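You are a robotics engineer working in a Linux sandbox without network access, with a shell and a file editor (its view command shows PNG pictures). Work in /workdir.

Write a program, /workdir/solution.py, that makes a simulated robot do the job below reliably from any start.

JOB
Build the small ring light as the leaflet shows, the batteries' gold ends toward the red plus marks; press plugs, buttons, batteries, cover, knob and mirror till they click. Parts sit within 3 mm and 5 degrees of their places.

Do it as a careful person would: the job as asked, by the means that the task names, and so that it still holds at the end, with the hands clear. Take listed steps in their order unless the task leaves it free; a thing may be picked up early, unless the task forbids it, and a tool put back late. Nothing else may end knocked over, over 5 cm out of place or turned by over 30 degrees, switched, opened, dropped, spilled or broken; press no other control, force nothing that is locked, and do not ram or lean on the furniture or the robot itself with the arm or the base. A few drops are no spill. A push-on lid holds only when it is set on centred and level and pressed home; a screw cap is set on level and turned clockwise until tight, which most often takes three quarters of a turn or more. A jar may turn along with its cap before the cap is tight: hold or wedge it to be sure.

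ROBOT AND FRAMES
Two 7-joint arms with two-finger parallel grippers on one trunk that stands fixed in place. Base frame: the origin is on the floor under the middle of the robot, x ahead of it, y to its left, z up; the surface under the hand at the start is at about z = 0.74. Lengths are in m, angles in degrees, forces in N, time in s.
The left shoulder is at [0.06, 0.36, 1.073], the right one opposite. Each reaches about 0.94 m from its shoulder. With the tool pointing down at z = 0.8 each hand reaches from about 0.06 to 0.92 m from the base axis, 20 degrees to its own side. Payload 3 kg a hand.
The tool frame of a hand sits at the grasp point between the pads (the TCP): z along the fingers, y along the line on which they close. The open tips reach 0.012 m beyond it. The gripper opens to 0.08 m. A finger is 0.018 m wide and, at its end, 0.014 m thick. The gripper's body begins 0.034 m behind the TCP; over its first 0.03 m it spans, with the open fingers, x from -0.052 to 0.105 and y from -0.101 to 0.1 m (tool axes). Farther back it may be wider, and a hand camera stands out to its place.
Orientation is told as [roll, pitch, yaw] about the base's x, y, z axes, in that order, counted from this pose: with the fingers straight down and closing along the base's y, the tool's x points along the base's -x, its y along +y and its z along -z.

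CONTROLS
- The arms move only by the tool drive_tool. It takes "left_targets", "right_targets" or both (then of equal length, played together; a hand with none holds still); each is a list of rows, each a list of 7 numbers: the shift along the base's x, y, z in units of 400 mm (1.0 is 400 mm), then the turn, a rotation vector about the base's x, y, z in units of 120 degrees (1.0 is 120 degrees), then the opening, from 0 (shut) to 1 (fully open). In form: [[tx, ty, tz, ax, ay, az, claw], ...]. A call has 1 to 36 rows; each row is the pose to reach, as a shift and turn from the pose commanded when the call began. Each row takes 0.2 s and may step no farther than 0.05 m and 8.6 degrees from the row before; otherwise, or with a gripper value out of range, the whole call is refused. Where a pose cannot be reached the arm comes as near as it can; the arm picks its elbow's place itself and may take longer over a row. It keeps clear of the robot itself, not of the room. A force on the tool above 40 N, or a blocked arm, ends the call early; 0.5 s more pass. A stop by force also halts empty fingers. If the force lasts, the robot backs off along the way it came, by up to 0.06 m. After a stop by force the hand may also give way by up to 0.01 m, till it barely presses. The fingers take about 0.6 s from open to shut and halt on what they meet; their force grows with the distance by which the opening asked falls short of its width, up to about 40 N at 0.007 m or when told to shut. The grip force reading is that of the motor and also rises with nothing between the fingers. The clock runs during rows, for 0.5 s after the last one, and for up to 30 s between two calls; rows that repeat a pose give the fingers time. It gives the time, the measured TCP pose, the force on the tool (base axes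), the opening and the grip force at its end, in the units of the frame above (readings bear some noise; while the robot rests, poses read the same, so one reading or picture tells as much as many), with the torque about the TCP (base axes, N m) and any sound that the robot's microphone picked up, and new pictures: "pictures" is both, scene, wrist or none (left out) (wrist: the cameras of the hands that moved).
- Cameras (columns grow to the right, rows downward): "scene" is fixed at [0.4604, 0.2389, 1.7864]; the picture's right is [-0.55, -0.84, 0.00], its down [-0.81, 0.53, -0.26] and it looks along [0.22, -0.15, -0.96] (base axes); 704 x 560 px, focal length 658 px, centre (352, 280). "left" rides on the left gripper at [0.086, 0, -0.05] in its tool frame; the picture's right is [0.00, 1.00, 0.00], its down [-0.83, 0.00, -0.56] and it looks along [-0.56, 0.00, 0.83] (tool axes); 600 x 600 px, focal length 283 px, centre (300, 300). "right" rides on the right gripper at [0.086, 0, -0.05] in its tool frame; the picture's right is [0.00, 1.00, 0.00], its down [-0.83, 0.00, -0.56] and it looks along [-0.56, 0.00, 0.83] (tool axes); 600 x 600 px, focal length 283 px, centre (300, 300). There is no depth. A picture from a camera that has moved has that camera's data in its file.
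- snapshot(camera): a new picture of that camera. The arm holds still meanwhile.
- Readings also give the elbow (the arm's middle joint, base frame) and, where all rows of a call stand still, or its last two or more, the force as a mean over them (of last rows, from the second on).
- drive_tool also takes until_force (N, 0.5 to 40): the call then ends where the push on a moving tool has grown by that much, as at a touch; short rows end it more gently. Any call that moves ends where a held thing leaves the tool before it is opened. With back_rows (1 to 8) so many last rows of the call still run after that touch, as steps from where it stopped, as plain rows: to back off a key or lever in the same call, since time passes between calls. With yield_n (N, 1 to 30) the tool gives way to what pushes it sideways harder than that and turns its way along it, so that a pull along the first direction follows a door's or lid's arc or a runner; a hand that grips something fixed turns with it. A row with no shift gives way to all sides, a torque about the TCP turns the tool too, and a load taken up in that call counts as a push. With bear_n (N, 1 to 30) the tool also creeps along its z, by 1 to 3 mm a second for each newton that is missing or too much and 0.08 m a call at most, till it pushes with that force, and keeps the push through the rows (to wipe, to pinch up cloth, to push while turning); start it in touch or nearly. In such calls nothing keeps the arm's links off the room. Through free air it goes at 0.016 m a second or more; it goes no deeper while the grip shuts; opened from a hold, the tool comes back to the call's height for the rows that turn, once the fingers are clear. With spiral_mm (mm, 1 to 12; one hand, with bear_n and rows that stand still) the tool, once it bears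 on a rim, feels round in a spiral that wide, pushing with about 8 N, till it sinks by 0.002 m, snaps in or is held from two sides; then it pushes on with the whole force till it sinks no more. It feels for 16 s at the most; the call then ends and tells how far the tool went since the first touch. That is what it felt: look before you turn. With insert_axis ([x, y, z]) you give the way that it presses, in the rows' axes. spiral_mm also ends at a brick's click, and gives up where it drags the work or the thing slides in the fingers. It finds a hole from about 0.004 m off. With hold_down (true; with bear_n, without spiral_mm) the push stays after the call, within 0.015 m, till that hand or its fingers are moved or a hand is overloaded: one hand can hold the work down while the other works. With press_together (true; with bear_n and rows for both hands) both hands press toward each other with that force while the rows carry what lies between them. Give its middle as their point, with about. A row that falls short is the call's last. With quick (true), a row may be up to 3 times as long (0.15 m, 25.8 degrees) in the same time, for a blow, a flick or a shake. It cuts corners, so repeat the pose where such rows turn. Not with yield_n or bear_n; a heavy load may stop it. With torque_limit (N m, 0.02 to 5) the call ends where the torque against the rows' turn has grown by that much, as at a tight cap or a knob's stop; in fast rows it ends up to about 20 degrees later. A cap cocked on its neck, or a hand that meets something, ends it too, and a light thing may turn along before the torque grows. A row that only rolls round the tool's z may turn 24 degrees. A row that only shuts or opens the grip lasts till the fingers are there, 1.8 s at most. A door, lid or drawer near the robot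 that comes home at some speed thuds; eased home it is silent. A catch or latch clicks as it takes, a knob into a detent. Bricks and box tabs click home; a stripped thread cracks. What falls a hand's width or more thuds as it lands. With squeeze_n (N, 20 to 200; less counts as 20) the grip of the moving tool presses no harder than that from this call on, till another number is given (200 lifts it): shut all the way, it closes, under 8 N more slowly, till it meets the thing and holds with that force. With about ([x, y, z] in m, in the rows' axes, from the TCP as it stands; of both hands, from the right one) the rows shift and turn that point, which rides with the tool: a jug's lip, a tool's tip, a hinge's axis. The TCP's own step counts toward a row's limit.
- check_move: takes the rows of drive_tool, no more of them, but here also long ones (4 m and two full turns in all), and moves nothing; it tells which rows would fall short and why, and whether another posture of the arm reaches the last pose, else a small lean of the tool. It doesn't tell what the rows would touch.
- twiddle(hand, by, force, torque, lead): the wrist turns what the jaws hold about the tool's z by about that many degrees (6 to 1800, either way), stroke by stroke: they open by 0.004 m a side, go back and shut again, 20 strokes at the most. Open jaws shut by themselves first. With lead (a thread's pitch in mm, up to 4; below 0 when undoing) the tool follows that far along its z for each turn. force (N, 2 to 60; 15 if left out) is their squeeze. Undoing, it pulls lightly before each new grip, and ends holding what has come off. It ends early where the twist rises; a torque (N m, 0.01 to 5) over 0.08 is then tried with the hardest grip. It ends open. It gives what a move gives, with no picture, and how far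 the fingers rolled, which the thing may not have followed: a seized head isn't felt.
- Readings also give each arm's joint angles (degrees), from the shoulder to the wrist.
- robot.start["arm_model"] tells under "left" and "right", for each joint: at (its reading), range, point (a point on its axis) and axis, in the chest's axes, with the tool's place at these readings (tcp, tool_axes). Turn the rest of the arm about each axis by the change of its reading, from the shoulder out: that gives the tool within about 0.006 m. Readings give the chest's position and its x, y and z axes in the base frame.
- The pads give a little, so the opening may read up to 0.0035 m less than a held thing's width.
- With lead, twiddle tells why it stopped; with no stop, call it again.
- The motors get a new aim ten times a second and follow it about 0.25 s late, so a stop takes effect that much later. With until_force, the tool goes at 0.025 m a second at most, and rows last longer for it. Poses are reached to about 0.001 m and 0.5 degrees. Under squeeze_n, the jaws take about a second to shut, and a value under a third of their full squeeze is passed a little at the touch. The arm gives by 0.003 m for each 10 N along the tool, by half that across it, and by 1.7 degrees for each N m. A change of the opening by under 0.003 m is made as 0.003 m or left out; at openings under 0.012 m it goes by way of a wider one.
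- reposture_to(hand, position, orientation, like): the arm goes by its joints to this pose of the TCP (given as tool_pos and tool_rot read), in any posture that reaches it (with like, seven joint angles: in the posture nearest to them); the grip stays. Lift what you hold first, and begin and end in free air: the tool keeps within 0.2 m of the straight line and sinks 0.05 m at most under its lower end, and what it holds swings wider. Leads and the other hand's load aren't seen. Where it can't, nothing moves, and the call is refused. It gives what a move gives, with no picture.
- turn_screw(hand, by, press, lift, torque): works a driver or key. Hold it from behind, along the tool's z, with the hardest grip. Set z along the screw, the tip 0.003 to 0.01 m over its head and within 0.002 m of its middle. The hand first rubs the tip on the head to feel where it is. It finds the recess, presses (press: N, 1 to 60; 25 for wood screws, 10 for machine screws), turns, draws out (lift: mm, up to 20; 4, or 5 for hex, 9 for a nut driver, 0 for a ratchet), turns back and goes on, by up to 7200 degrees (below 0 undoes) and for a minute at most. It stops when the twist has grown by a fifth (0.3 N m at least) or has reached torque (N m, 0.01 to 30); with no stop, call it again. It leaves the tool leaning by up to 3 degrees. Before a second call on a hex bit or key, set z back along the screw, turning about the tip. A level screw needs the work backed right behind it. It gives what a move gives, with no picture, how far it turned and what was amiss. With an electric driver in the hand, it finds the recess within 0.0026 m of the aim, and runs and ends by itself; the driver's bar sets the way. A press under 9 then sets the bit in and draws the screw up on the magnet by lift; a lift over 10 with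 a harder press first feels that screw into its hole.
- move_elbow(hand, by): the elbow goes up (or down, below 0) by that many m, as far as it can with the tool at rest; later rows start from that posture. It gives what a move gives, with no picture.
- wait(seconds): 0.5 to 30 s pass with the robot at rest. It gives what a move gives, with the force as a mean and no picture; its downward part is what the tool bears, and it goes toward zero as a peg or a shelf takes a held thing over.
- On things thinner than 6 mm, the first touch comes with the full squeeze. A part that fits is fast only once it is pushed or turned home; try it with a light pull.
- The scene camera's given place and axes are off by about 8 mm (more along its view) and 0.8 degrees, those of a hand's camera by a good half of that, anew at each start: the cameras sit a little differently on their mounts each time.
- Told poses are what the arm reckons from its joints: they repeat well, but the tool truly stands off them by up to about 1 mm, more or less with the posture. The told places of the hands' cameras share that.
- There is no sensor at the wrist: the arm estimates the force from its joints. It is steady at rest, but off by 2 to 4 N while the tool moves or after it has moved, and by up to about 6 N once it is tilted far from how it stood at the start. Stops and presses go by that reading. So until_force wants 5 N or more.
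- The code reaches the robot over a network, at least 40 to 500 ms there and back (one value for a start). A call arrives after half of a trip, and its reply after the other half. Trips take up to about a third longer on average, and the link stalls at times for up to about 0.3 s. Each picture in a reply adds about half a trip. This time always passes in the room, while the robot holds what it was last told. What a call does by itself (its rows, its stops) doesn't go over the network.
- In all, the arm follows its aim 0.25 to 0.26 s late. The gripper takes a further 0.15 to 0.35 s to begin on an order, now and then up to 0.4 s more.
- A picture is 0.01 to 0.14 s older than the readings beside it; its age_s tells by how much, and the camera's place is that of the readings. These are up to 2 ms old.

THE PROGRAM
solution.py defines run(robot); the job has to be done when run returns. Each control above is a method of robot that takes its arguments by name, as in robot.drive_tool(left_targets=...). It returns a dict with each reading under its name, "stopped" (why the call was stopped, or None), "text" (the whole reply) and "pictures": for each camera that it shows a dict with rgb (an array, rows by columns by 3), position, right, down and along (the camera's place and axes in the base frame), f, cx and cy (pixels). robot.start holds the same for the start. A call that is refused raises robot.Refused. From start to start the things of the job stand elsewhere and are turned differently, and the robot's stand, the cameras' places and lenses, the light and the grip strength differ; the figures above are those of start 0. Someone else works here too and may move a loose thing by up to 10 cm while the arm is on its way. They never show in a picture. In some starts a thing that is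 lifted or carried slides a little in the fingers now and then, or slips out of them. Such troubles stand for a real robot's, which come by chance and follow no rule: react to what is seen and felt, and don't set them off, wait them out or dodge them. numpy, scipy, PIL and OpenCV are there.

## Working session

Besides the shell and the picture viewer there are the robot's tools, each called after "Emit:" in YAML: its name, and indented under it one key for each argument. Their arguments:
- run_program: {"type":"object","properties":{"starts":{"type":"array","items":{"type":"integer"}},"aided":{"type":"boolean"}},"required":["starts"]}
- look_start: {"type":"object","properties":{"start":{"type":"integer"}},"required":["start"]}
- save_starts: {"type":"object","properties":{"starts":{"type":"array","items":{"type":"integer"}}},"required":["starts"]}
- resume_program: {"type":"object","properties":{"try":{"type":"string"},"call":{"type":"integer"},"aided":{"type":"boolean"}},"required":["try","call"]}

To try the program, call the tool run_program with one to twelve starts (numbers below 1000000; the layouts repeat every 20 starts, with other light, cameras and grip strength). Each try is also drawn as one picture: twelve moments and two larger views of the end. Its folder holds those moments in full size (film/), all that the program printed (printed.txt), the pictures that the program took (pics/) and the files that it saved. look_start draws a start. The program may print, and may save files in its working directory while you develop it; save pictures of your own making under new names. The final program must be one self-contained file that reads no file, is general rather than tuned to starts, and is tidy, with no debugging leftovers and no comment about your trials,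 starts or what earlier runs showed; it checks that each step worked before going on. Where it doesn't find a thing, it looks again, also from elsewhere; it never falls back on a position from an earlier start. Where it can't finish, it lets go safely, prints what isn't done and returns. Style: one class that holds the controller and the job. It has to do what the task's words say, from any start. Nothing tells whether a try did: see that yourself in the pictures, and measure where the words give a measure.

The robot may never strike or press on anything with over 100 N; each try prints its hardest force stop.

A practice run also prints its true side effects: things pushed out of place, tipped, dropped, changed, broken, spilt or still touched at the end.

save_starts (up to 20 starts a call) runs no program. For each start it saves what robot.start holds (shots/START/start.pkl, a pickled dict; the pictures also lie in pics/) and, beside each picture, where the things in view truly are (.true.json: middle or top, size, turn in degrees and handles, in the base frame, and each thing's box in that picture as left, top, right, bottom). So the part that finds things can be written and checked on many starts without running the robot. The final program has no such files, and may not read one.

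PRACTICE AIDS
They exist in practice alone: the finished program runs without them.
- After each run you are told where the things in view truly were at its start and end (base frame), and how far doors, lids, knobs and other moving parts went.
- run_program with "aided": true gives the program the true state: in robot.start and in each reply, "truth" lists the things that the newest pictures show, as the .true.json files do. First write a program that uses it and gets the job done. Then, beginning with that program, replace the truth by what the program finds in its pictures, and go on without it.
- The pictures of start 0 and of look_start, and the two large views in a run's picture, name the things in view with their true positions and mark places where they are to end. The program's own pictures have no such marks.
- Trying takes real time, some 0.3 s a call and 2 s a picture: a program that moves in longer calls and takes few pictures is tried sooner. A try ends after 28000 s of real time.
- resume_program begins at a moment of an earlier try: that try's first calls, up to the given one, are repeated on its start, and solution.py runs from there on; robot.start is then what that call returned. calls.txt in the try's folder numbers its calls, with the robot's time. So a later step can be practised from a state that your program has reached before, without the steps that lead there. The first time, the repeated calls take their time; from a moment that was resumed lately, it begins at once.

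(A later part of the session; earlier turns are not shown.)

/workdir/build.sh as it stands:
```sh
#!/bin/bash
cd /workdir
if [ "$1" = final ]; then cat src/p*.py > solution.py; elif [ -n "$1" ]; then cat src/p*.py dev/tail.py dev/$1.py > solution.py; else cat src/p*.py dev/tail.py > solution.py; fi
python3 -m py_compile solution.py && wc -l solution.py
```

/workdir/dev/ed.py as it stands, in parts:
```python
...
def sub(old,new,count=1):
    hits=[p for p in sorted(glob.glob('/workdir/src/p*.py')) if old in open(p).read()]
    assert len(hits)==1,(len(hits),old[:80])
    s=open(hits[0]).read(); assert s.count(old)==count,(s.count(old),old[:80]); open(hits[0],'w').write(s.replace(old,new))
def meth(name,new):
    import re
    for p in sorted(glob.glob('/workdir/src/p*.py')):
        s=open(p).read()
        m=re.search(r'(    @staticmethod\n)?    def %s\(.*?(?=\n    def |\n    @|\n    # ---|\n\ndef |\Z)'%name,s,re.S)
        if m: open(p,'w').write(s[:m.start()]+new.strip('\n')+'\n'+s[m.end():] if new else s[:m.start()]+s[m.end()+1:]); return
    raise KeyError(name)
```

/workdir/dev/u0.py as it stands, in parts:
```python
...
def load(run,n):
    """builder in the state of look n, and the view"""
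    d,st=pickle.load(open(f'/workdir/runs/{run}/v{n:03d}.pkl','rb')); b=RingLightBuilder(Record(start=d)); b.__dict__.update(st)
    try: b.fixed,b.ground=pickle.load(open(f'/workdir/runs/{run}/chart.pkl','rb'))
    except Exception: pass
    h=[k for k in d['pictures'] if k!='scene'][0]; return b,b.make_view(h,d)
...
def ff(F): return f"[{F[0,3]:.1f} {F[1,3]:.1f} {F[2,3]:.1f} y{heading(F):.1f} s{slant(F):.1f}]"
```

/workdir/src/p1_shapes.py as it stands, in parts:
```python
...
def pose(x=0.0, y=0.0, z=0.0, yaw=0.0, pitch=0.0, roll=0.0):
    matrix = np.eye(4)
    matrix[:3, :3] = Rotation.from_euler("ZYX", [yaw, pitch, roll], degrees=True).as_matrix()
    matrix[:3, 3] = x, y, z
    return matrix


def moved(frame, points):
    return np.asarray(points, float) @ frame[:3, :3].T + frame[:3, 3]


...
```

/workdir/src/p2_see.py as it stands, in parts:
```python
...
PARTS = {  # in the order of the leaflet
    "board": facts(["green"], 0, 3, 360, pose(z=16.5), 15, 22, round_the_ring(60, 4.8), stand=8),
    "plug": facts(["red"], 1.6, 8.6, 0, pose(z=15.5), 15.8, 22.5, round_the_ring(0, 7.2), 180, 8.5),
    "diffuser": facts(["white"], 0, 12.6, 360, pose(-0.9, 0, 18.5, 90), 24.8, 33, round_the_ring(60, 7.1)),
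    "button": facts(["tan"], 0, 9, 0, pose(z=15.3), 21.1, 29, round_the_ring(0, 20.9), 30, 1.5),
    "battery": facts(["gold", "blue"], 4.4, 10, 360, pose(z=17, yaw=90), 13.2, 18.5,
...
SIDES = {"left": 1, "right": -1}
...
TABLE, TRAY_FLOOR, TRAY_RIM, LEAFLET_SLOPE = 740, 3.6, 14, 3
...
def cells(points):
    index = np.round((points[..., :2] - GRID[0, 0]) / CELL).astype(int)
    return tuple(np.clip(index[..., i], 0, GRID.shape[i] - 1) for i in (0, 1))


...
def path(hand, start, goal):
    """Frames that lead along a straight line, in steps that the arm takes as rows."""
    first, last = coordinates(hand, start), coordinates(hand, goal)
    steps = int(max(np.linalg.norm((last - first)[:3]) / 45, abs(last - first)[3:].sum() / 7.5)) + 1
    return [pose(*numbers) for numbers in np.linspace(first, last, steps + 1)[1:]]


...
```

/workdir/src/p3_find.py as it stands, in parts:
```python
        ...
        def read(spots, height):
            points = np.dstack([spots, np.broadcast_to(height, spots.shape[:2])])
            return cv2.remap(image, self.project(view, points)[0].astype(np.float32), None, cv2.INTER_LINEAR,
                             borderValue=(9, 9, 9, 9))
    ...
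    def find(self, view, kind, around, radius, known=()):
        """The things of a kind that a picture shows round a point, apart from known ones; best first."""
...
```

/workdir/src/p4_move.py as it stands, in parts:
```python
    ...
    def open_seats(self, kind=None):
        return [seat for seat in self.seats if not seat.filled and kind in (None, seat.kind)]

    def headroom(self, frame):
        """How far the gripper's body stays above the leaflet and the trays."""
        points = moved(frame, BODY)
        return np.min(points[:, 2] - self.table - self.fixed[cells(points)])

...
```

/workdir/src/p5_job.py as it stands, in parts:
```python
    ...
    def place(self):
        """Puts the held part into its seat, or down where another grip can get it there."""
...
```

```bash
cd /workdir; cat src/p5_job.py; cat dev/tail.py dev/drop.py
```

```text
    # ---------------------------------------------------------------- finding things

    def survey(self):
        """Finds the housing, how the cameras sit, the layout of the table and the parts."""
        views, found = [], []
        for hand, side in SIDES.items():
            self.travel(hand, pose(400, 150 * side, 1050), 80)
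            views.append(self.look(hand))
            self.take_white(views[-1])
            found += self.find(views[-1], "housing", np.array([680, 0, self.table]), 300)
        if not found:
            self.search_housing(np.array([680, 0]))
        else:
            self.housing = max(found, key=lambda thing: thing.merit).pose
        over_trays = []
        for hand in ("right", "left"):
            middle = moved(self.housing, (-46, 0, 0))
            self.travel(hand, pose(middle[0] - 110, middle[1] + 250 * SIDES[hand], 980), 80)
            over_trays.append(self.look(hand))
            views += self.calibrate(hand)
        self.chart_table(over_trays + views)
        self.read_plus_marks(views[-5:])
        self.loose = []
        for view in over_trays:
            self.note_parts(view, PARTS, moved(view.tool, (100, 40 * SIDES[view.hand], 0)), 190)
        self.first_heading = heading(self.housing)

    def calibrate(self, hand):
        """Looks at the housing from several sides to learn how the hand's camera sits."""
        middle = moved(self.housing, (-23, 0, 0))
        views = [self.look_at(hand, middle, height, turn)
                 for height, turn in ((170, -25), (75, -50), (75, 0), (75, 50), (170, 25))]
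        self.rough_mount(hand, views)
        guess = self.find(views[-1], "housing", self.housing[:3, 3], 110)
        housing, support = self.adjust_mount(hand, views, at_height(guess[0].pose if guess else self.housing, TABLE))
        if support < 0.5:
            self.mount[hand] = LENS
            raise RuntimeError("the pictures of the housing do not agree")
        self.housing, self.table = housing, (self.table + housing[2, 3]) / 2
        return views

    def read_plus_marks(self, views):
        """Turns each battery's seat so that the gold end lies toward the red mark."""
        for seat in self.open_seats("battery"):
            spots = moved(self.housing @ seat.pose, [[(0, y, 0) for y in np.arange(5, 12) * side] for side in (-1, 1)])
            tints = [self.tints(view)(spots[..., :2], self.table + 5.7) for view in views]
            at_gold, at_blue = np.sum([likeness(tint, "red").sum(1) for tint in tints], 0)
            if at_blue > at_gold + 2:
                seat.pose = seat.pose @ pose(yaw=180)

    def viewpoints(self, near):
        """Yields pictures and the points they show: first round a point, then all over the table."""
        middle = np.array([620, 0]) if self.housing is None else moved(self.housing, (-46, 0, 0))[:2]
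        tour = [(near, 170, 0), (near, 170, 45), (near, 110, -45)]
        tour += [(middle + (x, y), height, 0) for x, height in ((-10, 240), (-90, 150), (70, 150)) for y in (290, 0, -290)]
        for point, height, turn in tour:
            hand = self.held.hand if self.held else min(SIDES, key=lambda h: np.linalg.norm(point - SHOULDERS[h][:2]))
            yield self.look_at(hand, point, height, turn), point

    def search_housing(self, near):
        for view, point in self.viewpoints(near):
            found = self.find(view, "housing", np.r_[point, self.table], 200)
            if found:
                self.housing = at_height(found[0].pose, self.table)
                return
        raise RuntimeError("the housing is nowhere to be seen")

    def search_part(self, kind):
        for view, point in self.viewpoints(self.last_seen.get(kind, self.housing[:2, 3])):
            self.note_parts(view, [kind], point, 190)
            if any(part.kind == kind for part in self.loose):
                return
        raise RuntimeError(f"a {kind} is nowhere to be seen")

    def track_housing(self, view):
        """Corrects the housing's pose from a close picture; returns how far it had shifted."""
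        hiders = [(SHAPES[self.held.seat.kind], view.tool @ np.linalg.inv(self.held.grip))] if self.held else []
        seen = self.refit([view], "housing", at_height(self.housing, self.table), (8, 8, 1, 0, 0, 4),
                          (1.5, 1.5, 0.7, 0, 0, 1), hiders=hiders)
        if seen.support < 0.45:
            self.search_housing(self.housing[:2, 3])
            raise RuntimeError("the housing was not where it had been")
        shift, self.housing = np.linalg.norm(seen.step[[0, 1, 5]]), seen.pose
        return shift

    def track_part(self, views, part):
        """Measures a loose part from close pictures; it may lie higher or lower along its line of sight."""
        axes, long = part.pose[:3, :3], PARTS[part.kind].period > 0
        starts = [np.r_[part.sight @ axes * rise, 0, 0, 0] for rise in (0, -7, 7, 14, 21)]
        if part.kind in ("board", "diffuser"):
            starts += [(66 * (np.cos(a) - 1), 66 * np.sin(a), 0, 0, 0, np.degrees(a)) for a in (0.14, -0.14)]
        seen = self.refit(views, part.kind, part.pose, (8, 8, 10, 5 * long, 5 * long, 6), (4, 4, 0.6, 0, 0, 4),
                          starts, axes=axes)
        self.last_seen[part.kind] = part.pose[:2, 3]
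        if seen.support < 0.5:
            self.loose = [other for other in self.loose if other is not part]
            self.note_parts(views[-1], [part.kind], part.pose[:3, 3], 120)
            raise RuntimeError(f"the {part.kind} was not where it had been")
        part.pose = seen.pose

    def track_held(self, view):
        """Measures how the part sits between the fingers."""
        held = self.held
        starts = [(x, 0, z, 0, pitch, 0) for x, z, pitch in
                  ((0, 0, 0), (0, -3, 0), (0, -6, 0), (0, 3, 0), (4, 0, 0), (-4, 0, 0), (0, 0, 7), (0, 0, -7))]
        seen = self.refit([view], held.seat.kind, view.tool @ np.linalg.inv(held.grip), (4, 0.6, 5, 1, 8, 4),
                          (1, 0.3, 0.3, 0.3, 0.5, 1), starts, axes=view.tool[:3, :3])
        if seen.support > 0.35:
            held.grip = np.linalg.inv(seen.pose) @ view.tool

    # ---------------------------------------------------------------- handling

    def grasp(self, hand, frame, gap):
        """Goes down round a thing and takes hold of it."""
        self.failed_grasps.append(frame)
        self.move(hand, at_height(frame, self.table + CARRY - 15), rest=1)
        self.move(hand, frame, rest=2, until_force=12)
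        if self.measured(hand)[2, 3] > frame[2, 3] + 2.5:
            raise RuntimeError("a finger landed on something")
        self.move(hand, frame, 0, rest=3)
        if abs(self.gap(hand) - gap) > 1.5:
            raise RuntimeError(f"the fingers closed to {self.gap(hand):.1f} mm instead of {gap} mm")
        self.failed_grasps.pop()

    def let_go(self, hand, opening):
        self.held = None
        self.move(hand, self.aim[hand], opening, rest=2)
        self.rise(hand)

    def bring_housing_near(self):
        """Slides the housing by its ring to where the hands reach its seats."""
        goal = self.better_place()
        if np.allclose(goal, self.housing):
            return
        known, room = THINGS["housing"], self.finger_room("housing", self.housing)
        grips = [pose(yaw=side * angle) @ known.grip @ pose(yaw=flip)
                 for angle in (40, 60, 80) for side in (1, -1) for flip in (0, 180)]
        cost, hand, grip = min(((self.effort(hand, self.housing @ grip, known.release, room)
                                 + self.effort(hand, goal @ grip), hand, grip) for hand in SIDES for grip in grips),
                               key=lambda way: way[0])
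        if cost == np.inf:
            raise RuntimeError("no hand reaches the housing")
        self.travel(hand, at_height(self.housing @ grip, self.table + CARRY), known.release)
        if self.track_housing(self.look(hand)) > 15:
            raise RuntimeError("the housing was not where it had been")
        self.grasp(hand, self.housing @ grip, known.gap)
        try:
            self.move(hand, at_height(goal @ grip, self.aim[hand][2, 3]), rest=1, until_force=15)
        finally:
            frame = self.measured(hand) @ np.linalg.inv(grip)
            self.housing = pose(*frame[:2, 3], self.table, heading(frame))
        self.let_go(hand, known.release)
        self.track_housing(self.look(hand))

    def pick(self, plan):
        part, hand, known = plan.part, plan.hand, PARTS[plan.part.kind]
        turn, expected = np.linalg.inv(part.pose) @ plan.lying, part.pose
        above, views = at_height(plan.lying @ plan.grip, self.table + CARRY), []
        aside = min((pose(-8) @ above @ pose(y=y) for y in (45, -45)), key=lambda frame: self.effort(hand, frame))
        for frame in (aside, above):
            self.travel(hand, frame, known.gap + MARGIN)
            views.append(self.look(hand))
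        self.track_part(views, part)
        frame, room = part.pose @ turn @ plan.grip, self.finger_room(part.kind, part.pose)
        cost, x, y = min((self.effort(hand, frame @ pose(x, y), known.gap + MARGIN, room) + abs(x) + abs(y) / 4, x, y)
                         for x in (0, 2.5, -2.5) for y in (0, 2, -2))
        if cost == np.inf or np.linalg.norm((part.pose - expected)[:2, 3]) > 12:
            return  # to plan anew
        self.grasp(hand, frame @ pose(x, y), known.gap)
        self.loose = [other for other in self.loose if other is not part]
        self.held = Record(hand=hand, seat=plan.seat, grip=plan.grip @ pose(x), makeshift=plan.makeshift, tries=0)
        self.rise(hand)

    def check_hold(self):
        """Notes that the part is lost if it is no longer between the fingers."""
        held = self.held
        if held and self.gap(held.hand) < PARTS[held.seat.kind].gap - 4:
            self.last_seen[held.seat.kind] = self.measured(held.hand)[:2, 3]
            self.held = None
        return self.held is not None

    def set_down(self):
        """Puts the held part on free ground, to be taken anew."""
        held, lying = self.held, self.free_spot(self.held)
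        kind = held.seat.kind
        self.travel(held.hand, at_height(lying @ held.grip, self.table + CARRY))
        self.track_held(self.look(held.hand))
        self.lower(held.hand, lying @ held.grip, 6, most=3)
        self.loose.append(Record(kind=kind, pose=lying, sight=np.array([0, 0, 1])))
        self.let_go(held.hand, PARTS[kind].gap + MARGIN)

    def place(self):
        """Puts the held part into its seat, or down where another grip can get it there."""
        held, hand, seat, known = self.held, self.held.hand, self.held.seat, PARTS[self.held.seat.kind]
        cost, seated = self.way_to_seat(hand, seat, held.grip)
        if cost == np.inf or held.makeshift or held.tries > 1 or slant(held.grip) > 12:
            return self.set_down()
        self.travel(hand, at_height(self.housing @ seated @ held.grip, self.table + CARRY))
        view = self.look(hand)
        if not self.check_hold():
            raise RuntimeError(f"the {seat.kind} slipped out")
        self.track_held(view)
        if self.track_housing(view) > 8 or slant(held.grip) > 12:
            return
        held.tries += 1
        goal = self.housing @ seated @ held.grip
        crowded = seat.kind == "battery" and len(self.open_seats("battery")) == 1
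        depth = 10 if crowded else known.snug  # a finger lands on the other battery
        start = max(HOUSING_TOP - seat.pose[2, 3], depth + 3)
        for offset in [(0, 0), *polar(0.4 + 0.7 * held.tries, np.arange(0, 360, 60) + 30 * held.tries)]:
            clicked, short = self.lower(hand, pose(*offset) @ goal, start, known.snug, 27 if known.snug else 4)
            if clicked or short < depth + 1.5:
                break
            start = short + 3
        else:
            raise RuntimeError(f"the {seat.kind} does not go into its seat")
        self.let_go(hand, known.release)
        seat.filled = clicked or (self.press_home(hand, seat, seated) if known.snug else self.lies_in(hand, seat))
        if not seat.filled:
            self.last_seen[seat.kind] = goal[:2, 3]
            raise RuntimeError(f"the {seat.kind} is not home")

    def press_home(self, hand, seat, seated):
        """Presses on a part with the fingertips; returns whether it clicked."""
        top = corners_of(SHAPES[seat.kind])[:, 2].max()
        goal = self.housing @ seated @ pose(z=top + 12, yaw=heading(np.linalg.inv(self.housing @ seated) @ self.aim[hand]))
        self.move(hand, at_height(goal, self.table + CARRY), 9.5 if seat.kind == "plug" else 0, rest=3)
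        clicked, _ = self.lower(hand, goal, 14, 10, 36)
        self.rise(hand)
        return clicked

    def lies_in(self, hand, seat):
        """Whether a picture shows a part level in its seat."""
        view = self.look(hand)
        housing = self.fit([view], "housing", self.housing, (2, 2, 0.7, 0, 0, 1), (5, 3, 2, 1.5),
                           [(SHAPES[seat.kind], self.housing @ seat.pose)])
        seen = self.fit([view], seat.kind, housing.pose @ seat.pose, (2, 2, 2, 2, 2, 2), (5, 3, 2, 1.5))
        return seen.support > 0.3 and np.linalg.norm(seen.step[:3]) < 3 and np.linalg.norm(seen.step[3:]) < 4

    # ---------------------------------------------------------------- the job

    def advance(self):
        """Does the next small step of the job."""
        if self.first_heading is None:
            return self.survey()
        kind = self.open_seats()[0].kind
        if self.check_hold():
            return self.place()
        self.bring_housing_near()
        if not any(part.kind == kind for part in self.loose):
            self.search_part(kind)
        self.pick(self.plan(kind))

    def get_clear(self):
        """Lifts the hands off the work, without anything but the part that is being carried."""
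        self.check_hold()
        for hand in SIDES:
            if self.opening[hand] == 0 and not (self.held and self.held.hand == hand) and self.gap(hand) > 3:
                self.move(hand, self.aim[hand], self.gap(hand) + MARGIN, rest=2)
            self.rise(hand)

    def attempt(self, *steps):
        """Does some steps in turn; returns whether they all went through."""
        try:
            for step in steps:
                step()
        except (RuntimeError, self.robot.Refused) as trouble:
            print(f"Trouble: {trouble}.")
            return False
        return True

    def build(self):
        patience = PATIENCE
        while self.open_seats() and patience > 0:
            left = len(self.open_seats())
            self.attempt(self.get_clear, self.advance)
            patience = PATIENCE if len(self.open_seats()) < left else patience - 1
        self.attempt(self.get_clear)
        if self.held:
            self.attempt(self.set_down)
        for hand in SIDES:
            self.attempt(lambda: self.park(hand))
        missing = [seat.kind for seat in self.open_seats()]
        print("Not done: " + ", ".join(missing) + "." if missing else "The ring light is built.")


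def run(robot):
    RingLightBuilder(robot).build()


# ---- development logging
import pickle as _pk, time as _tm, sys as _sys, traceback as _tb
np.set_printoptions(precision=2, suppress=True, linewidth=220)
_LOG = open("log.txt", "w", buffering=1)
def _p(*a): print(*a, file=_LOG)
def _f(F): return f"[{F[0,3]:.1f} {F[1,3]:.1f} {F[2,3]:.1f} y{heading(F):.1f} s{slant(F):.1f}]"
class Dev(RingLightBuilder):
    n = 0; low = False
    def look(self, hand):
        v = super().look(hand); self.n += 1
        st = {k: getattr(self, k) for k in ("mount", "white", "table", "housing", "seats", "loose", "held", "first_heading")}
        _pk.dump((self.reply, st), open(f"v{self.n:03d}.pkl", "wb"))
        _p(f"  look v{self.n:03d} {hand} {_f(v.tool)} t={self.reply['time_s']} from {_sys._getframe(1).f_code.co_name} q={self.reply[hand+'_joint angles']}")
        return v
    def chart_table(self, views):
        super().chart_table(views); _pk.dump((self.fixed, self.ground), open("chart.pkl", "wb"))
    def adjust_mount(self, hand, views, housing):
        r = super().adjust_mount(hand, views, housing); _p("  mount", hand, _f(housing), _f(r[0]), round(r[1], 2)); return r
    def refit(self, views, kind, frame, *a, **k):
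        r = super().refit(views, kind, frame, *a, **k); _p(f"    refit {kind} in {_sys._getframe(1).f_code.co_name} {_f(r.pose)} step {r.step} sup {r.support:.2f}"); return r
    def fit(self, views, kind, frame, *a, **k):
        r = super().fit(views, kind, frame, *a, **k)
        if _sys._getframe(1).f_code.co_name not in ("refit", "find"): _p(f"    fit {kind} {_f(r.pose)} step {r.step} sup {r.support:.2f}")
        return r
    def find(self, view, kind, *a, **k):
        r = super().find(view, kind, *a, **k)
        if r: _p(f"    find {kind}", *[f"{_f(t.pose)} {t.merit:.2f}" for t in r])
        return r
    def plan(self, kind):
        t = _tm.time(); r = super().plan(kind); _p(f"PLAN {kind} {r.hand} cost {r.cost:.1f} at {_f(r.lying @ r.grip)} makeshift {r.makeshift} cpu {_tm.time()-t:.1f}"); return r
    def better_place(self, *a):
        r = super().better_place(*a)
        if not np.allclose(r, self.housing): _p("SLIDE", _f(self.housing), _f(r))
        return r
    def free_spot(self, held):
        t = _tm.time(); r = super().free_spot(held); _p(f"SPOT {_f(r)} cpu {_tm.time()-t:.1f}"); return r
    def move(self, hand, goal, *a, **k):
        super().move(hand, goal, *a, **k)
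        if self.low is not False:
            o = (self.measured(hand) - self.low)[:3, 3]; F = self.force(hand)
            self.tr.append(f"{o[2]:.1f}({o[0]:.1f},{o[1]:.1f})F{F[2]:.0f}" + (f"/{F[0]:.0f},{F[1]:.0f}" if F[2] > 6 else "") + ("*" + str(self.reply["heard"]) if self.reply.get("heard") else ""))
        elif self.reply.get("heard"): _p("    heard", self.reply["heard"], "in", _sys._getframe(1).f_code.co_name)
    def lower(self, hand, goal, *a, **k):
        self.low, self.tr = goal, []
        try: r = super().lower(hand, goal, *a, **k)
        finally: self.low = False; _p("    lower", _f(goal), " ".join(self.tr))
        _p("    ->", r, "gap", round(self.gap(hand), 1)); return r
    def park(self, hand):
        t = self.reply["time_s"]; w = self.swivel(hand); super().park(hand)
        if self.reply["time_s"] > t: _p(f"    park {hand} swivel {w:.0f} -> {self.swivel(hand):.0f} q={self.reply[hand+'_joint angles']}")
    def grasp(self, hand, frame, gap):
        try: super().grasp(hand, frame, gap)
        finally: _p(f"    grasp off {(self.measured(hand)-frame)[:3,3]} gap {self.gap(hand):.1f} F {self.force(hand)} grip {self.reply[hand+'_finger_force']}")
    def attempt(self, *steps):
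        try:
            for step in steps: step()
        except (RuntimeError, self.robot.Refused) as t:
            w = ">".join(f.name for f in _tb.extract_tb(t.__traceback__)[1:])
            _p("TROUBLE", t, w); print("T:", str(t)[:70]); return False
        return True
def run(robot):
    Dev(robot).build(); _p("END")

# ---- development: emulated slip-outs
class Dropper(Dev):
    rng = None; chance = 0.35
    def sweep(self, hand, goal, opening):
        if self.rng is None: self.rng = np.random.default_rng(int(abs(self.robot.start["pictures"]["scene"]["position"][0]) * 1e5) + int(self.robot.start["pictures"]["scene"]["rgb"].sum()) % 1000)
        if self.held and not self.held.tries and _sys._getframe(2).f_code.co_name == "place" and self.rng.random() < self.chance and self.held.seat.kind + str(len(self.open_seats())) not in self.__dict__.setdefault("done", set()):
            self.done.add(self.held.seat.kind + str(len(self.open_seats())))
            frames = path(hand, self.aim[hand], goal)[:19]; k = self.rng.integers(0, len(frames)); start = self.aim[hand]
            frames = (frames + [frames[-1]] * 3)[:k + 3]; wide = (PARTS[self.held.seat.kind].gap + 5) / 80
            rows = [[*(f - start)[:3, 3] / 400, *Rotation.from_matrix(f[:3, :3] @ start[:3, :3].T).as_rotvec(degrees=True) / 120, wide * (i >= k)] for i, f in enumerate(frames)]
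            self.reply = self.robot.drive_tool(**{hand + "_targets": np.array(rows).tolist()}); self.aim[hand] = self.measured(hand)
            self.move(hand, self.aim[hand], wide * 80, rest=2); self.move(hand, self.aim[hand], 0, rest=3)
            _p("DROP", self.held.seat.kind, _f(frames[k]), _f(self.aim[hand]), "in housing", moved(np.linalg.inv(self.housing), self.aim[hand][:3, 3])[:2], "gap", self.gap(hand))
            raise RuntimeError("DROP " + self.held.seat.kind)
        super().sweep(hand, goal, opening)
def run(robot):
    Dropper(robot).build(); _p("END")
```

```bash
cd /workdir; mkdir -p old/src_b; cp src/* old/src_b/; cp old/src_a/* src/; ./build.sh final; cmp solution.py old/final_a.py && echo same; cat dev/u0.py; cat dev/ed.py; cat sm.py; cat lg.sh; ls runs | tail -50 | tr '\n' ' '
```

```text
1146 solution.py
same
import pickle,sys,time,json,glob,os
exec(''.join(open(f).read() for f in sorted(glob.glob('/workdir/src/p*.py'))))
np.set_printoptions(precision=2,suppress=True,linewidth=200)
def rd(run,n): return pickle.load(open(f'/workdir/runs/{run}/{n}.pkl','rb'))
def V(b,run,n):
    d=rd(run,n); h=[k for k in d['pictures'] if k!='scene'][0]; return b.make_view(h,d)
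def draw(b,view,kind,frame,hiders=(),size=450):
    sh=SHAPES[kind] if isinstance(kind,str) else kind
    q=b.outline(view,sh,frame,[*hiders]+([(hand_shape(view.gap),view.tool)] if isinstance(kind,str) else []))[1]
    if not len(q): return np.zeros((size,size,3),np.uint8)
    lo=q.min(0)-8; hi=q.max(0)+8; k=size/max(hi-lo); M=np.array([[k,0,-lo[0]*k],[0,k,-lo[1]*k]])
    im=cv2.warpAffine((255*(view.rgb[...,::-1]/255.)**.7).astype(np.uint8),M,(size,size),flags=cv2.INTER_CUBIC)
    for u in (q-lo)*k: cv2.circle(im,(int(u[0]*16),int(u[1]*16)),14,(255,0,255),-1,16,4)
    return im[::-1,::-1].copy()
def sheet(ims,k=4,name='v'):
    ims=list(ims)
    while len(ims)%k: ims.append(ims[0]*0)
    cv2.imwrite(f'/workdir/tmp/{name}.png',np.vstack([np.hstack(ims[i:i+k]) for i in range(0,len(ims),k)]))
NAMES={'housing':'housing','board':'board','diffuser':'diffuser','plug':'plug','button':'button','blue battery':'battery','cover':'cover','mirror':'mirror','knob':'knob'}
REST={'board':751.6,'battery':747.3,'housing':740}
def things(tr):
    out=[]
    for t in tr:
        k=[v for n,v in NAMES.items() if n in t['name']]
        if not k: continue
        k=k[0]; c=np.array(t['centre'])*1000; a=t['yaw']+90
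        off={'housing':46.5,'board':11.5,'diffuser':11.5}.get(k,0)
        out.append((k,pose(*(c[:2]+polar(off,a)),REST.get(k,743.6),a)))
    return out
def truth(s):
    tr={}
    for c in('left','right','scene'):
        for t in json.load(open(f'/workdir/shots/{s%20}/pics/000_{c}.true.json'))['things']: tr[(t['name'],tuple(t['centre']))]=t
    return things(tr.values())
S9=[20,21,23,26,27,28,29,32,36,38]
def white_of(rgb):
    p=rgb[::4,::4].reshape(-1,3).astype(float)+1; u=np.log(p[:,0]/p[:,1]); v=np.log(p[:,2]/p[:,1])
    p=p[(u>-.04)&(u<.2)&(v>-.2)&(v<0)]; return np.median(p[p[:,1]>=np.median(p[:,1])],0)
def setup(s):
    b=RingLightBuilder(Record(start=pickle.load(open(f'/workdir/shots/{s%20}/start.pkl','rb')))); f=f'/workdir/tmp/cal{s}.pkl'; b.mount={h:LENS.copy() for h in('left','right')}
    if s==11: N={'left':[('004_start11',n) for n in 'La0 La2 La4 Lb0 Lb2 Lb4 Lc2 Ld2'.split()],'right':[('004_start11',n) for n in 'Ra0 Ra1 Ra2 Ra3 Ra4 Re0'.split()]}; W={h:pickle.load(open('/workdir/shots/11/start.pkl','rb'))['pictures'][h]['rgb'] for h in N}
    else: N={h:[(f'009_start{s}',f'{h}_c{i}') for i in range(5)] for h in b.mount}; W={h:rd(f'009_start{s}',h+'_s0')['pictures'][h]['rgb'] for h in N}
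    b.white={h:white_of(W[h]) for h in W}; b.balance={h:w[1]/w for h,w in b.white.items()}
    if not os.path.exists(f):
        H=[p for k,p in truth(s) if k=='housing'][0]; R={h:b.adjust_mount(h,[V(b,*n) for n in N[h]],H) for h in N}; print(s,[(r[0][:3,3],heading(r[0]).round(2),round(r[1],2)) for r in R.values()])
        pickle.dump((b.mount,{h:R[h][0] for h in R}),open(f,'wb'))
    b.mount,b.H=pickle.load(open(f,'rb')); b.mount['above']=pose(roll=180); return b
def S(H,r,a,z): return H@pose(*polar(r,a),z,a)
def A(x,y,z,a): return pose(x,y,z,a)@pose(66)
H11=pose(571.1,-9.8,740,11.25)
L11=[('board0',A(458.2,302.9,752,-3.85),S(H11,66,60,5),16.5,0),('board1',A(515.9,299.1,752,-3.9),S(H11,66,180,5),16.5,0),('board2',A(573.5,295.2,752,-3.9),S(H11,66,-60,5),16.5,0),
('plug0',pose(517.2,168.7,744),S(H11,66,0,7.8),15.5,0),('plug1',pose(569.2,165.2,744),S(H11,66,120,7.8),15.5,0),('plug2',pose(620.6,161.7,744),S(H11,66,-120,7.8),15.5,0),
('diff0',A(467.5,-339.3,744,-2.77),S(H11,66,60,7.8),18.5,-90),('diff1',A(525.4,-342.1,744,-2.77),S(H11,66,180,7.8),18.5,-90),('diff2',A(583.3,-344.9,744,-2.77),S(H11,66,-60,7.8),18.5,90),
('button0',pose(536.3,-212.2,744),S(H11,66,0,21.4),15.3,0),('button1',pose(591.3,-214.9,744),S(H11,66,120,21.4),15.3,0),('button2',pose(646.5,-217.7,744),S(H11,66,-120,21.4),15.3,0),
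('batt0',pose(432.9,253.4,747.6,-3.84),H11@pose(-103,0,9.7),17,-90),('batt1',pose(438.6,338,747.6,-3.84),H11@pose(-121,0,9.7),17,-90),
('mirror',pose(460.9,-256.6,744),S(H11,0,0,11.6),15,0),('knob',pose(446.3,173.5,744),H11@pose(-156,0,10),17,0),('cover',pose(453.2,-371.6,744,-2.83),H11@pose(-112,0,22.6),15.2,0)]
def kn(n): k=n.rstrip('012'); return {'diff':'diffuser','batt':'battery'}.get(k,k)
def alltruth(s):
    T=truth(s); P=[p for k,p in T if k=='plug']; P.sort(key=lambda p:p[0,3]); B=[p for k,p in T if k=='button']; B.sort(key=lambda p:p[0,3])
    return T+[('knob',P[0]@pose(-71,0)),('mirror',B[0]@pose(-73.2,-48))]
def labels(b,v,k,F):
    lab=np.zeros((600,600),np.uint8); cs=[]
    for own,(sh,G) in ((1,(SHAPES[k],F)),(0,(hand_shape(v.gap),v.tool))):
        for c,p in sh:
            uv,d=b.project(v,moved(G,p))
            if d.min()<5: continue
            if c not in cs: cs.append(c)
            cv2.fillConvexPoly(lab,(cv2.convexHull(uv.astype('f'))*16).astype('i'),cs.index(c)+1,8,4)
    return {c:cv2.erode((lab==i+1).astype('B'),np.ones((3,3)))>0 for i,c in enumerate(cs) if c}
def load(run,n):
    """builder in the state of look n, and the view"""
    d,st=pickle.load(open(f'/workdir/runs/{run}/v{n:03d}.pkl','rb')); b=RingLightBuilder(Record(start=d)); b.__dict__.update(st)
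    try: b.fixed,b.ground=pickle.load(open(f'/workdir/runs/{run}/chart.pkl','rb'))
    except Exception: pass
    h=[k for k in d['pictures'] if k!='scene'][0]; return b,b.make_view(h,d)
def ortho(b,v,c,half,z,k=2):
    g=np.stack(np.mgrid[half:-half:-1/k,half:-half:-1/k],-1)+c[:2]
    uv=b.project(v,np.dstack([g,np.full(g.shape[:2],z)]))[0].astype('f')
    return (255*(cv2.remap(v.rgb,uv,None,cv2.INTER_CUBIC)[...,::-1].clip(0,255)/255)**.8).astype('B'),g
def ff(F): return f"[{F[0,3]:.1f} {F[1,3]:.1f} {F[2,3]:.1f} y{heading(F):.1f} s{slant(F):.1f}]"
import glob
def sub(old,new,count=1):
    hits=[p for p in sorted(glob.glob('/workdir/src/p*.py')) if old in open(p).read()]
    assert len(hits)==1,(len(hits),old[:80])
    s=open(hits[0]).read(); assert s.count(old)==count,(s.count(old),old[:80]); open(hits[0],'w').write(s.replace(old,new))
def meth(name,new):
    import re
    for p in sorted(glob.glob('/workdir/src/p*.py')):
        s=open(p).read()
        m=re.search(r'(    @staticmethod\n)?    def %s\(.*?(?=\n    def |\n    @|\n    # ---|\n\ndef |\Z)'%name,s,re.S)
        if m: open(p,'w').write(s[:m.start()]+new.strip('\n')+'\n'+s[m.end():] if new else s[:m.start()]+s[m.end()+1:]); return
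    raise KeyError(name)
import sys,re,glob
for r in sorted(sum((glob.glob(f'/workdir/runs/{a}*') for a in sys.argv[1:]),[])):
    out=[]
    try: L=open(r+'/log.txt').readlines()
    except FileNotFoundError: continue
    n=0
    for l in L:
        if l.startswith('  look'): n=int(l.split()[1][1:])
        if l.startswith('PLAN'): out.append(l.split()[1][:4]+l.split()[2][0].upper())
        if l.startswith('SLIDE'): out.append('SLIDE')
        if l.startswith('SPOT'): out[-1]+='s'
        if l.startswith('TROUBLE'): out.append(f'<{n}:{l[8:].strip()[:44]}>')
        if l.startswith('    -> '): out[-1]+='*' if 'True' in l else '.'
    print(r[14:],' '.join(out))
#!/bin/bash
# lg.sh RUN FROM TO : compact log
sed 's/ q=.*//; s/np.float64//' /workdir/runs/$1/log.txt | awk -v a=$2 -v b=$3 '/look v/{n=substr($2,2)+0} n>=a && n<=b' | python3 -c "
import sys,re
for l in sys.stdin:
    l=l.rstrip()
    if l.startswith('    lower'):
        h,t=l.split('] ',1); t=t.split(' '); l=h+'] ..'+' '.join([x for i,x in enumerate(t) if i>len(t)-4 or not re.search(r'F-?[012]$',x)])
    print(re.sub(r' +',' ',l))
"
014_start42 014_start46 014_start47 014_start56 015_start44 015_start45 015_start49 015_start50 015_start57 015_start58 016_start60 016_start61 016_start63 016_start64 016_start68 016_start71 016_start72 016_start73 017_start62 017_start65 017_start66 017_start67 017_start69 017_start70 017_start74 017_start75 017_start76 017_start77 017_start78 017_start79 018_start81 018_start85 018_start88 018_start91 018_start92 018_start95 019_start101 019_start105 019_start108 019_start111 019_start112 019_start115 019_start121 019_start125 019_start128 019_start131 019_start132 019_start135 020_start145 020_start148 
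```

```bash
cd /workdir; cat dev/y1.py dev/y4.py | head -90; for d in runs/018*; do echo $d; grep -n "DROP \|END" $d/log.txt | grep -v TROUBLE | cut -c1-170; done
```

```text
from u0 import *
ims=[]
for run,n,c in [('018_start81',65,(601,61,751)),('018_start81',66,(601,61,751)),('018_start81',67,(601,61,751)),('018_start85',22,(572,133,758)),('018_start88',65,(646,5,766)),('018_start91',40,(526,98,748)),('018_start91',41,(526,98,748)),('018_start91',42,(526,98,748)),('018_start92',27,(647,141,757)),('018_start92',30,(647,141,757)),('018_start95',19,(680,-63,750)),('018_start85',19,(572,133,758))]:
    b,v=load(run,n); uv,d=b.project(v,np.array(c,float)); h=v.f/d*(75 if run[-2:] in('85','92','95') else 30); k=175/h
    im=cv2.warpAffine((255*(v.rgb[...,::-1]/255.)**.7).astype(np.uint8),np.array([[k,0,175-uv[0]*k],[0,k,175-uv[1]*k]]),(350,350),flags=cv2.INTER_CUBIC)[::-1,::-1].copy()
    cv2.putText(im,f'{run[-2:]} {n}',(5,20),0,.6,(0,255,255),2); ims.append(im)
sheet(ims)
from u0 import *
import re
def tumbled(b,views,part):
    kind=part.kind; middle=pose(z=height_of(kind)/2)
    turns=[pose(),pose(roll=180)]
    if kind in("plug","button","knob"): turns+=[pose(yaw=a,pitch=90) for a in range(0,360,45)]
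    fits=[]
    for rise in(-3,5,13,21):
        for turn in turns:
            F=pose(*part.sight*rise)@part.pose@middle@turn@np.linalg.inv(middle)
            r=b.fit(views,kind,F,(8,8,8,20,20,8),(12,8,5,3,2,1.5),axes=F[:3,:3]); fits.append(r)
    return fits
cases=[]
for run in('020_start145','020_start148'):
    L=open(f'/workdir/runs/{run}/log.txt').read().split('\n')
    for i,l in enumerate(L):
        if l.startswith('FLIPPED'):
            k=l.split()[1]; m=re.search(r'\[(.*?) y(.*?) s',l); ns=[int(x.split()[1][1:]) for x in L[i:] if x.startswith('  look')][:2]
            cases.append((run,k,ns,pose(*np.array(m.group(1).split(),float),float(m.group(2))),'flipped'))
cases+=[('018_start81','button',[66,67],pose(603,59,743.8),'flip/tilt'),('018_start91','plug',[39,40],pose(524.8,98,743.6),'side')]
for run in('019_start105','019_start131'):
    L=open(f'/workdir/runs/{run}/log.txt').read().split('\n'); seen=set()
    for i,l in enumerate(L):
        if 'in track_part' in l and float(l.split()[-1])>.5:
            k=l.split()[1]; m=re.search(r'\[(.*?) y(.*?) s',l); ns=[int(x.split()[1][1:]) for x in L[:i] if x.startswith('  look')][-2:]
            if k not in seen: seen.add(k); cases.append((run,k,ns,pose(*np.array(m.group(1).split(),float),float(m.group(2))),'upright'))
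if __name__=='__main__':
  ims=[]
  for run,k,ns,F,what in cases:
    b,v=load(run,ns[0]); views=[v,load(run,ns[1])[1]]; t=time.time()
    fits=tumbled(b,views,Record(kind=k,pose=pose(1.5,-1)@F,sight=np.array([-.6,.1,1])))
    cls=lambda f:0 if slant(f.pose)<45 else 1 if slant(f.pose)<135 else 2
    best=[max([f for f in fits if cls(f)==c],key=lambda f:f.evidence,default=None) for c in range(3)]; w=max(fits,key=lambda f:f.evidence)
    print(run[-3:],k,what,ff(w.pose),' | '.join(f'{f.evidence:.0f} {f.support:.2f}' if f else '-' for f in best),f'{time.time()-t:.1f}s')
    if what!='upright': ims.append(draw(b,views[1],SHAPES[k]+UNDERSIDES.get(k,[])*int(b.sees_underside(views[1],w.pose)),w.pose,size=300))
  sheet(ims,5)
runs/018_start81
64:DROP board [603.3 375.8 802.1 y-17.5 s0.0] [597.4 356.5 802.6 y-32.5 s0.2] in housing [ -93.48 -284.76] gap 0.0
107:DROP plug [563.6 200.2 802.1 y-58.2 s0.0] [569.5 177.8 802.1 y-72.2 s0.0] in housing [ -30.92 -114.76] gap 0.0
176:DROP button [567.3 -60.1 802.1 y25.6 s0.0] [520.6 9.7 802.5 y36.3 s0.3] in housing [49.46 40.09] gap 0.0
196:DROP button [578.2 51.1 802.1 y-39.9 s0.0] [581.0 98.3 802.6 y-25.9 s0.2] in housing [-26.89 -34.83] gap 0.0
285:END
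runs/018_start85
38:DROP board [578.5 126.1 802.0 y-36.1 s0.0] [605.3 49.3 802.2 y-48.7 s0.4] in housing [ 23.72 -17.58] gap 0.0
238:END
runs/018_start88
121:DROP diffuser [555.8 -175.9 801.8 y62.5 s0.0] [583.1 -112.2 801.2 y47.6 s0.3] in housing [  -0.67 -152.84] gap 0.0
183:DROP button [643.0 -0.3 801.8 y24.0 s0.0] [658.9 36.1 802.2 y26.4 s0.3] in housing [66.47 -0.21] gap 0.0
500:END
runs/018_start91
51:DROP board [584.4 205.9 802.0 y23.2 s0.0] [585.9 161.0 802.0 y37.1 s0.3] in housing [ 48.49 164.85] gap 0.0
87:DROP plug [534.3 64.7 802.0 y-42.0 s0.0] [526.7 39.5 802.3 y-49.0 s0.0] in housing [-32.58  56.92] gap 0.0
234:END
runs/018_start92
54:DROP board [653.2 149.3 802.0 y-37.9 s0.0] [666.5 65.1 802.0 y-52.1 s0.1] in housing [ 27.58 -15.6 ] gap 0.0
254:END
runs/018_start95
38:DROP board [664.0 -55.3 802.3 y-59.5 s0.0] [664.0 -55.9 802.4 y-59.5 s0.5] in housing [ 33.01 -57.77] gap 0.0
189:END
```

```bash
cd /workdir; export OMP_NUM_THREADS=1 OPENBLAS_NUM_THREADS=1; nproc; for s in 85 92 95 88; do echo == $s; sed 's/ q=.*//' runs/018_start$s/log.txt | awk '/^DROP/{c=0;p=1} p&&c++<400' | grep -n "DROP\|from look_at\|find\|TROUBLE\|PLAN" | cut -c1-130 | head -14; done
```

```text
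1
== 85
1:DROP board [578.5 126.1 802.0 y-36.1 s0.0] [605.3 49.3 802.2 y-48.7 s0.4] in housing [ 23.72 -17.58] gap 0.0
2:TROUBLE DROP board advance>place>travel>sweep
3:PLAN board left cost 0.3 at [616.1 360.8 768.1 y2.0 s0.0] makeshift False cpu 0.1
16:PLAN board left cost 1.0 at [558.2 358.9 768.1 y2.0 s0.0] makeshift False cpu 0.0
38:TROUBLE the board does not go into its seat advance>place
56:TROUBLE the board does not go into its seat advance>place
62:PLAN board left cost 1.7 at [450.0 -60.0 756.5 y-60.0 s0.0] makeshift False cpu 0.0
84:TROUBLE the board does not go into its seat advance>place
102:TROUBLE the board does not go into its seat advance>place
108:PLAN board left cost 1.7 at [450.0 -60.0 756.5 y-60.0 s0.0] makeshift False cpu 0.0
130:TROUBLE the board does not go into its seat advance>place
148:TROUBLE the board does not go into its seat advance>place
154:PLAN board left cost 1.8 at [450.0 -70.0 756.5 y-60.0 s0.0] makeshift False cpu 0.0
176:TROUBLE the board does not go into its seat advance>place
== 92
1:DROP board [653.2 149.3 802.0 y-37.9 s0.0] [666.5 65.1 802.0 y-52.1 s0.1] in housing [ 27.58 -15.6 ] gap 0.0
2:TROUBLE DROP board advance>place>travel>sweep
3:PLAN board left cost 0.4 at [505.4 362.9 768.0 y-2.2 s0.0] makeshift False cpu 0.1
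16:PLAN board left cost 0.9 at [563.3 360.8 768.1 y-2.1 s0.0] makeshift False cpu 0.0
38:TROUBLE the board does not go into its seat advance>place
56:TROUBLE the board does not go into its seat advance>place
62:PLAN board left cost 0.9 at [440.0 580.0 756.5 y30.0 s0.0] makeshift False cpu 0.0
84:TROUBLE the board does not go into its seat advance>place
102:TROUBLE the board does not go into its seat advance>place
108:PLAN board left cost 0.9 at [440.0 580.0 756.5 y30.0 s0.0] makeshift False cpu 0.1
130:TROUBLE the board does not go into its seat advance>place
148:TROUBLE the board does not go into its seat advance>place
154:PLAN board left cost 0.9 at [440.0 580.0 756.5 y30.0 s0.0] makeshift False cpu 0.0
176:TROUBLE the board does not go into its seat advance>place
== 95
1:DROP board [664.0 -55.3 802.3 y-59.5 s0.0] [664.0 -55.9 802.4 y-59.5 s0.5] in housing [ 33.01 -57.77] gap 0.0
2:TROUBLE DROP board advance>place>travel>sweep
3:PLAN board left cost 0.9 at [629.5 360.9 768.4 y7.4 s0.0] makeshift False cpu 0.1
25:TROUBLE the board does not go into its seat advance>place
43:TROUBLE the board does not go into its seat advance>place
49:PLAN board left cost 0.9 at [687.3 368.5 768.3 y7.3 s0.0] makeshift False cpu 0.1
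71:TROUBLE the board does not go into its seat advance>place
89:TROUBLE the board does not go into its seat advance>place
95:PLAN board left cost 1.2 at [530.0 90.0 756.8 y-60.0 s0.0] makeshift False cpu 0.1
117:TROUBLE the board does not go into its seat advance>place
135:TROUBLE the board does not go into its seat advance>place
141:PLAN board left cost 1.2 at [450.0 120.0 756.8 y-0.0 s0.0] makeshift False cpu 0.1
== 88
1:DROP diffuser [555.8 -175.9 801.8 y62.5 s0.0] [583.1 -112.2 801.2 y47.6 s0.3] in housing [  -0.67 -152.84] gap 0.0
2:TROUBLE DROP diffuser advance>place>travel>sweep
3:PLAN diffuser right cost 0.9 at [573.6 -276.4 761.6 y84.5 s0.0] makeshift False cpu 0.1
16:PLAN diffuser right cost 5.1 at [631.4 -282.3 761.6 y-95.3 s0.0] makeshift False cpu 0.0
31:  look v050 right [586.6 -288.7 909.8 y7.6 s0.4] t=408.7 from look_at
32:    find diffuser [562.9 -171.0 743.9 y-13.6 s0.0] 1.42
33:PLAN diffuser left cost 2.4 at [562.0 -170.8 762.4 y-103.6 s0.0] makeshift False cpu 0.0
47:PLAN button right cost 0.1 at [526.1 -141.1 758.7 y30.0 s0.0] makeshift False cpu 0.3
58:PLAN button right cost 0.5 at [580.7 -146.8 758.7 y15.0 s0.0] makeshift False cpu 0.1
63:DROP button [643.0 -0.3 801.8 y24.0 s0.0] [658.9 36.1 802.2 y26.4 s0.3] in housing [66.47 -0.21] gap 0.0
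64:TROUBLE DROP button advance>place>travel>sweep
65:PLAN button right cost 0.5 at [635.3 -152.4 758.7 y15.0 s0.0] makeshift False cpu 0.1
75:  look v063 right [592.1 -167.8 909.2 y19.6 s0.4] t=526.2 from look_at
76:  look v064 right [615.8 -193.8 909.6 y64.7 s0.3] t=529.8 from look_at
```

```bash
cd /workdir/dev; export OMP_NUM_THREADS=1 OPENBLAS_NUM_THREADS=1; python3 y1.py
```

```text
(no output)
```

View /workdir/tmp/v.png

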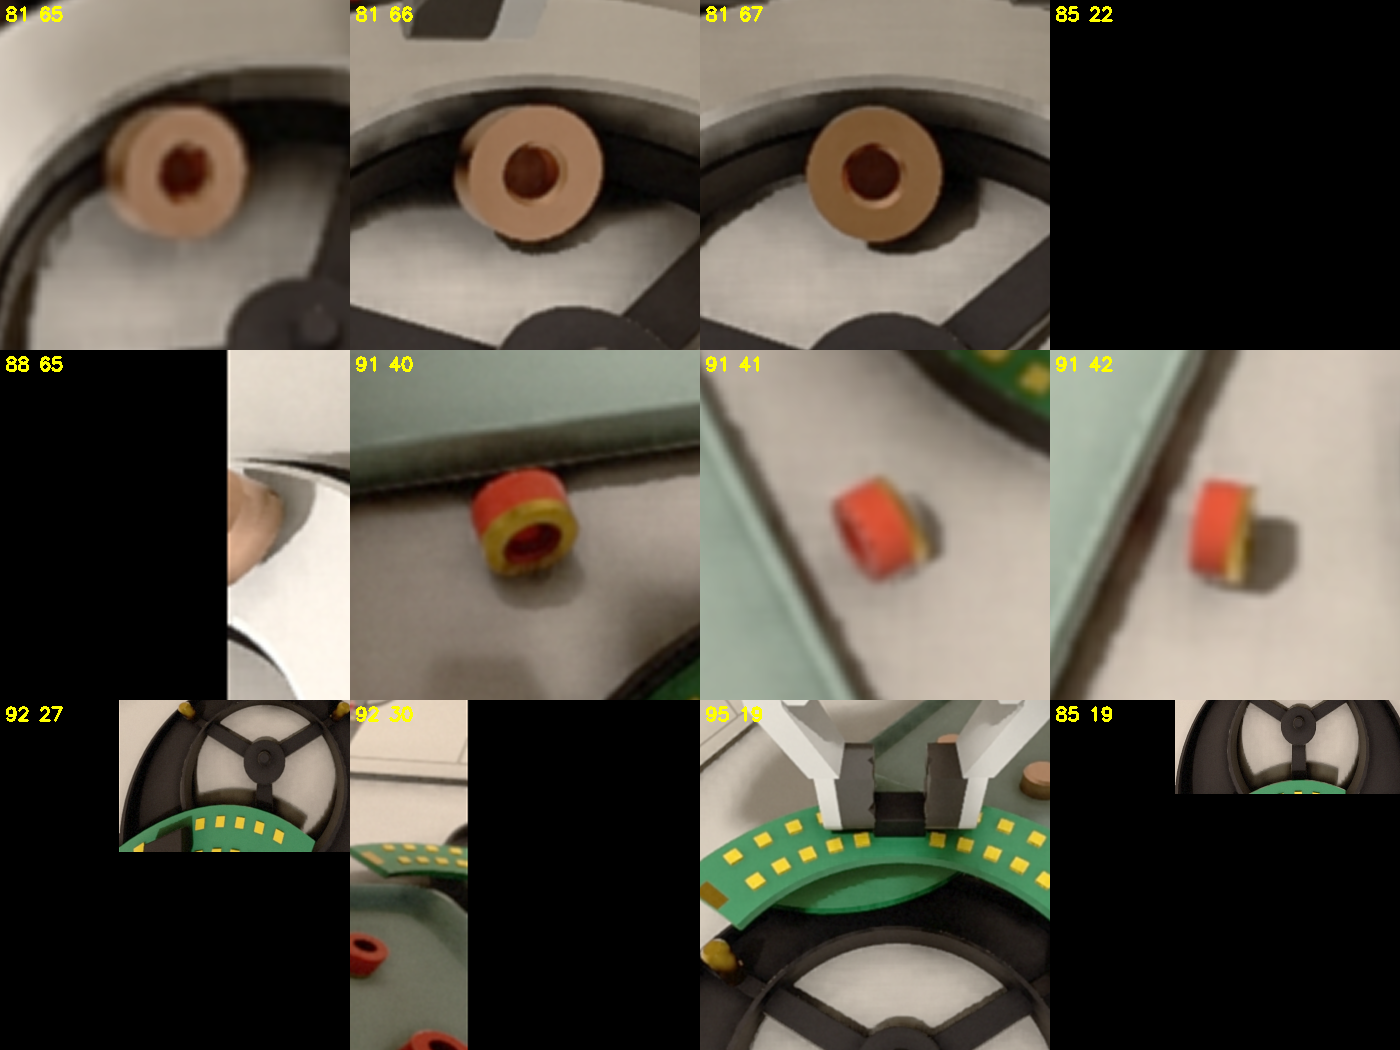

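```bash
cd /workdir/dev; export OMP_NUM_THREADS=1 OPENBLAS_NUM_THREADS=1; cat > e12.py <<'EOF'
from ed import *
meth('note_parts','''
    def note_parts(self, view, kinds, around, radius, rise=0):
        """Adds the loose parts that a picture shows round a point to those that are known."""
        seated = [Record(kind=seat.kind, pose=self.housing @ seat.pose) for seat in self.seats if seat.filled]
        for kind in filter(self.missing, kinds):
            alike = [other for other in self.loose + seated if PARTS[other.kind].colours == PARTS[kind].colours]
            middle = np.r_[around[:2], self.table + TRAY_FLOOR + PARTS[kind].stand + rise]
            found = self.find(view, kind, middle, radius, alike)
            self.loose += [part for part in found if self.fixed[cells(part.pose[:3, 3])] <= TRAY_RIM][:self.missing(kind)]
''')
sub('''    def headroom(self, frame):''','''    def lying_about(self, kind):
        return [part for part in self.loose if part.kind == kind]

    def missing(self, kind):
        """How many of the parts of a kind are neither in their seats nor at a known place."""
        return len(self.open_seats(kind)) - len(self.lying_about(kind))

    def headroom(self, frame):''')
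EOF
python3 e12.py; cat > z1.py <<'EOF'
from u0 import *
import re
for r in sorted(glob.glob('/workdir/runs/01[679]_*')):
    run=os.path.basename(r); L=open(r+'/log.txt').read().split('\n')
    ns=[int(l.split()[1][1:]) for l in L if l.startswith('  look') and 'from survey' in l][-2:]
    n0=[int(l.split()[1][1:]) for l in L if l.startswith('  look') and ('from pick' in l or 'from bring' in l)][0]
    b,_=load(run,n0); old=list(b.loose); b.loose=[]; b.housing=load(run,n0-1)[0].housing; views=[load(run,n)[1] for n in ns]
    for view in views: b.note_parts(view, PARTS, moved(view.tool, (100, 40 * SIDES[view.hand], 0)), 190)
    odd=[(p.kind,ff(p.pose),round(p.merit,2)) for p in b.loose if not any(o.kind==p.kind and np.linalg.norm((o.pose-p.pose)[:3,3])<5 for o in old)]
    print(run,len(old),len(b.loose),odd,'min merit %.2f'%min(p.merit for p in b.loose),flush=True)
EOF
time python3 z1.py
```

```text
016_start60 17 17 [] min merit 1.45
016_start61 17 17 [] min merit 1.58
016_start63 17 17 [] min merit 1.53
016_start64 17 17 [] min merit 1.31
016_start68 17 17 [] min merit 1.38
016_start71 16 16 [] min merit 1.54
016_start72 17 17 [] min merit 1.64
016_start73 16 16 [] min merit 1.49
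017_start62 17 17 [] min merit 1.40
017_start65 17 17 [] min merit 1.63
017_start66 17 17 [] min merit 1.35
017_start67 17 17 [] min merit 1.58
017_start69 17 17 [] min merit 1.67
017_start70 17 17 [] min merit 1.63
017_start74 16 16 [] min merit 1.43
017_start75 17 17 [] min merit 1.40
017_start76 17 17 [] min merit 1.54
017_start77 17 17 [] min merit 1.46
017_start78 17 17 [] min merit 1.44
017_start79 17 17 [] min merit 1.52
019_start101 16 16 [] min merit 1.70
019_start105 17 17 [] min merit 1.57
019_start108 17 17 [] min merit 1.49
019_start111 17 17 [] min merit 1.48
019_start112 17 17 [] min merit 1.59
019_start115 17 17 [] min merit 1.59
019_start121 17 17 [] min merit 1.60
019_start125 17 17 [] min merit 1.55
019_start128 17 17 [] min merit 1.62
019_start131 17 17 [] min merit 1.37
019_start132 17 17 [] min merit 1.57
019_start135 17 17 [] min merit 1.44
real	4m15.139s
user	4m12.961s
sys	0m1.919s
```

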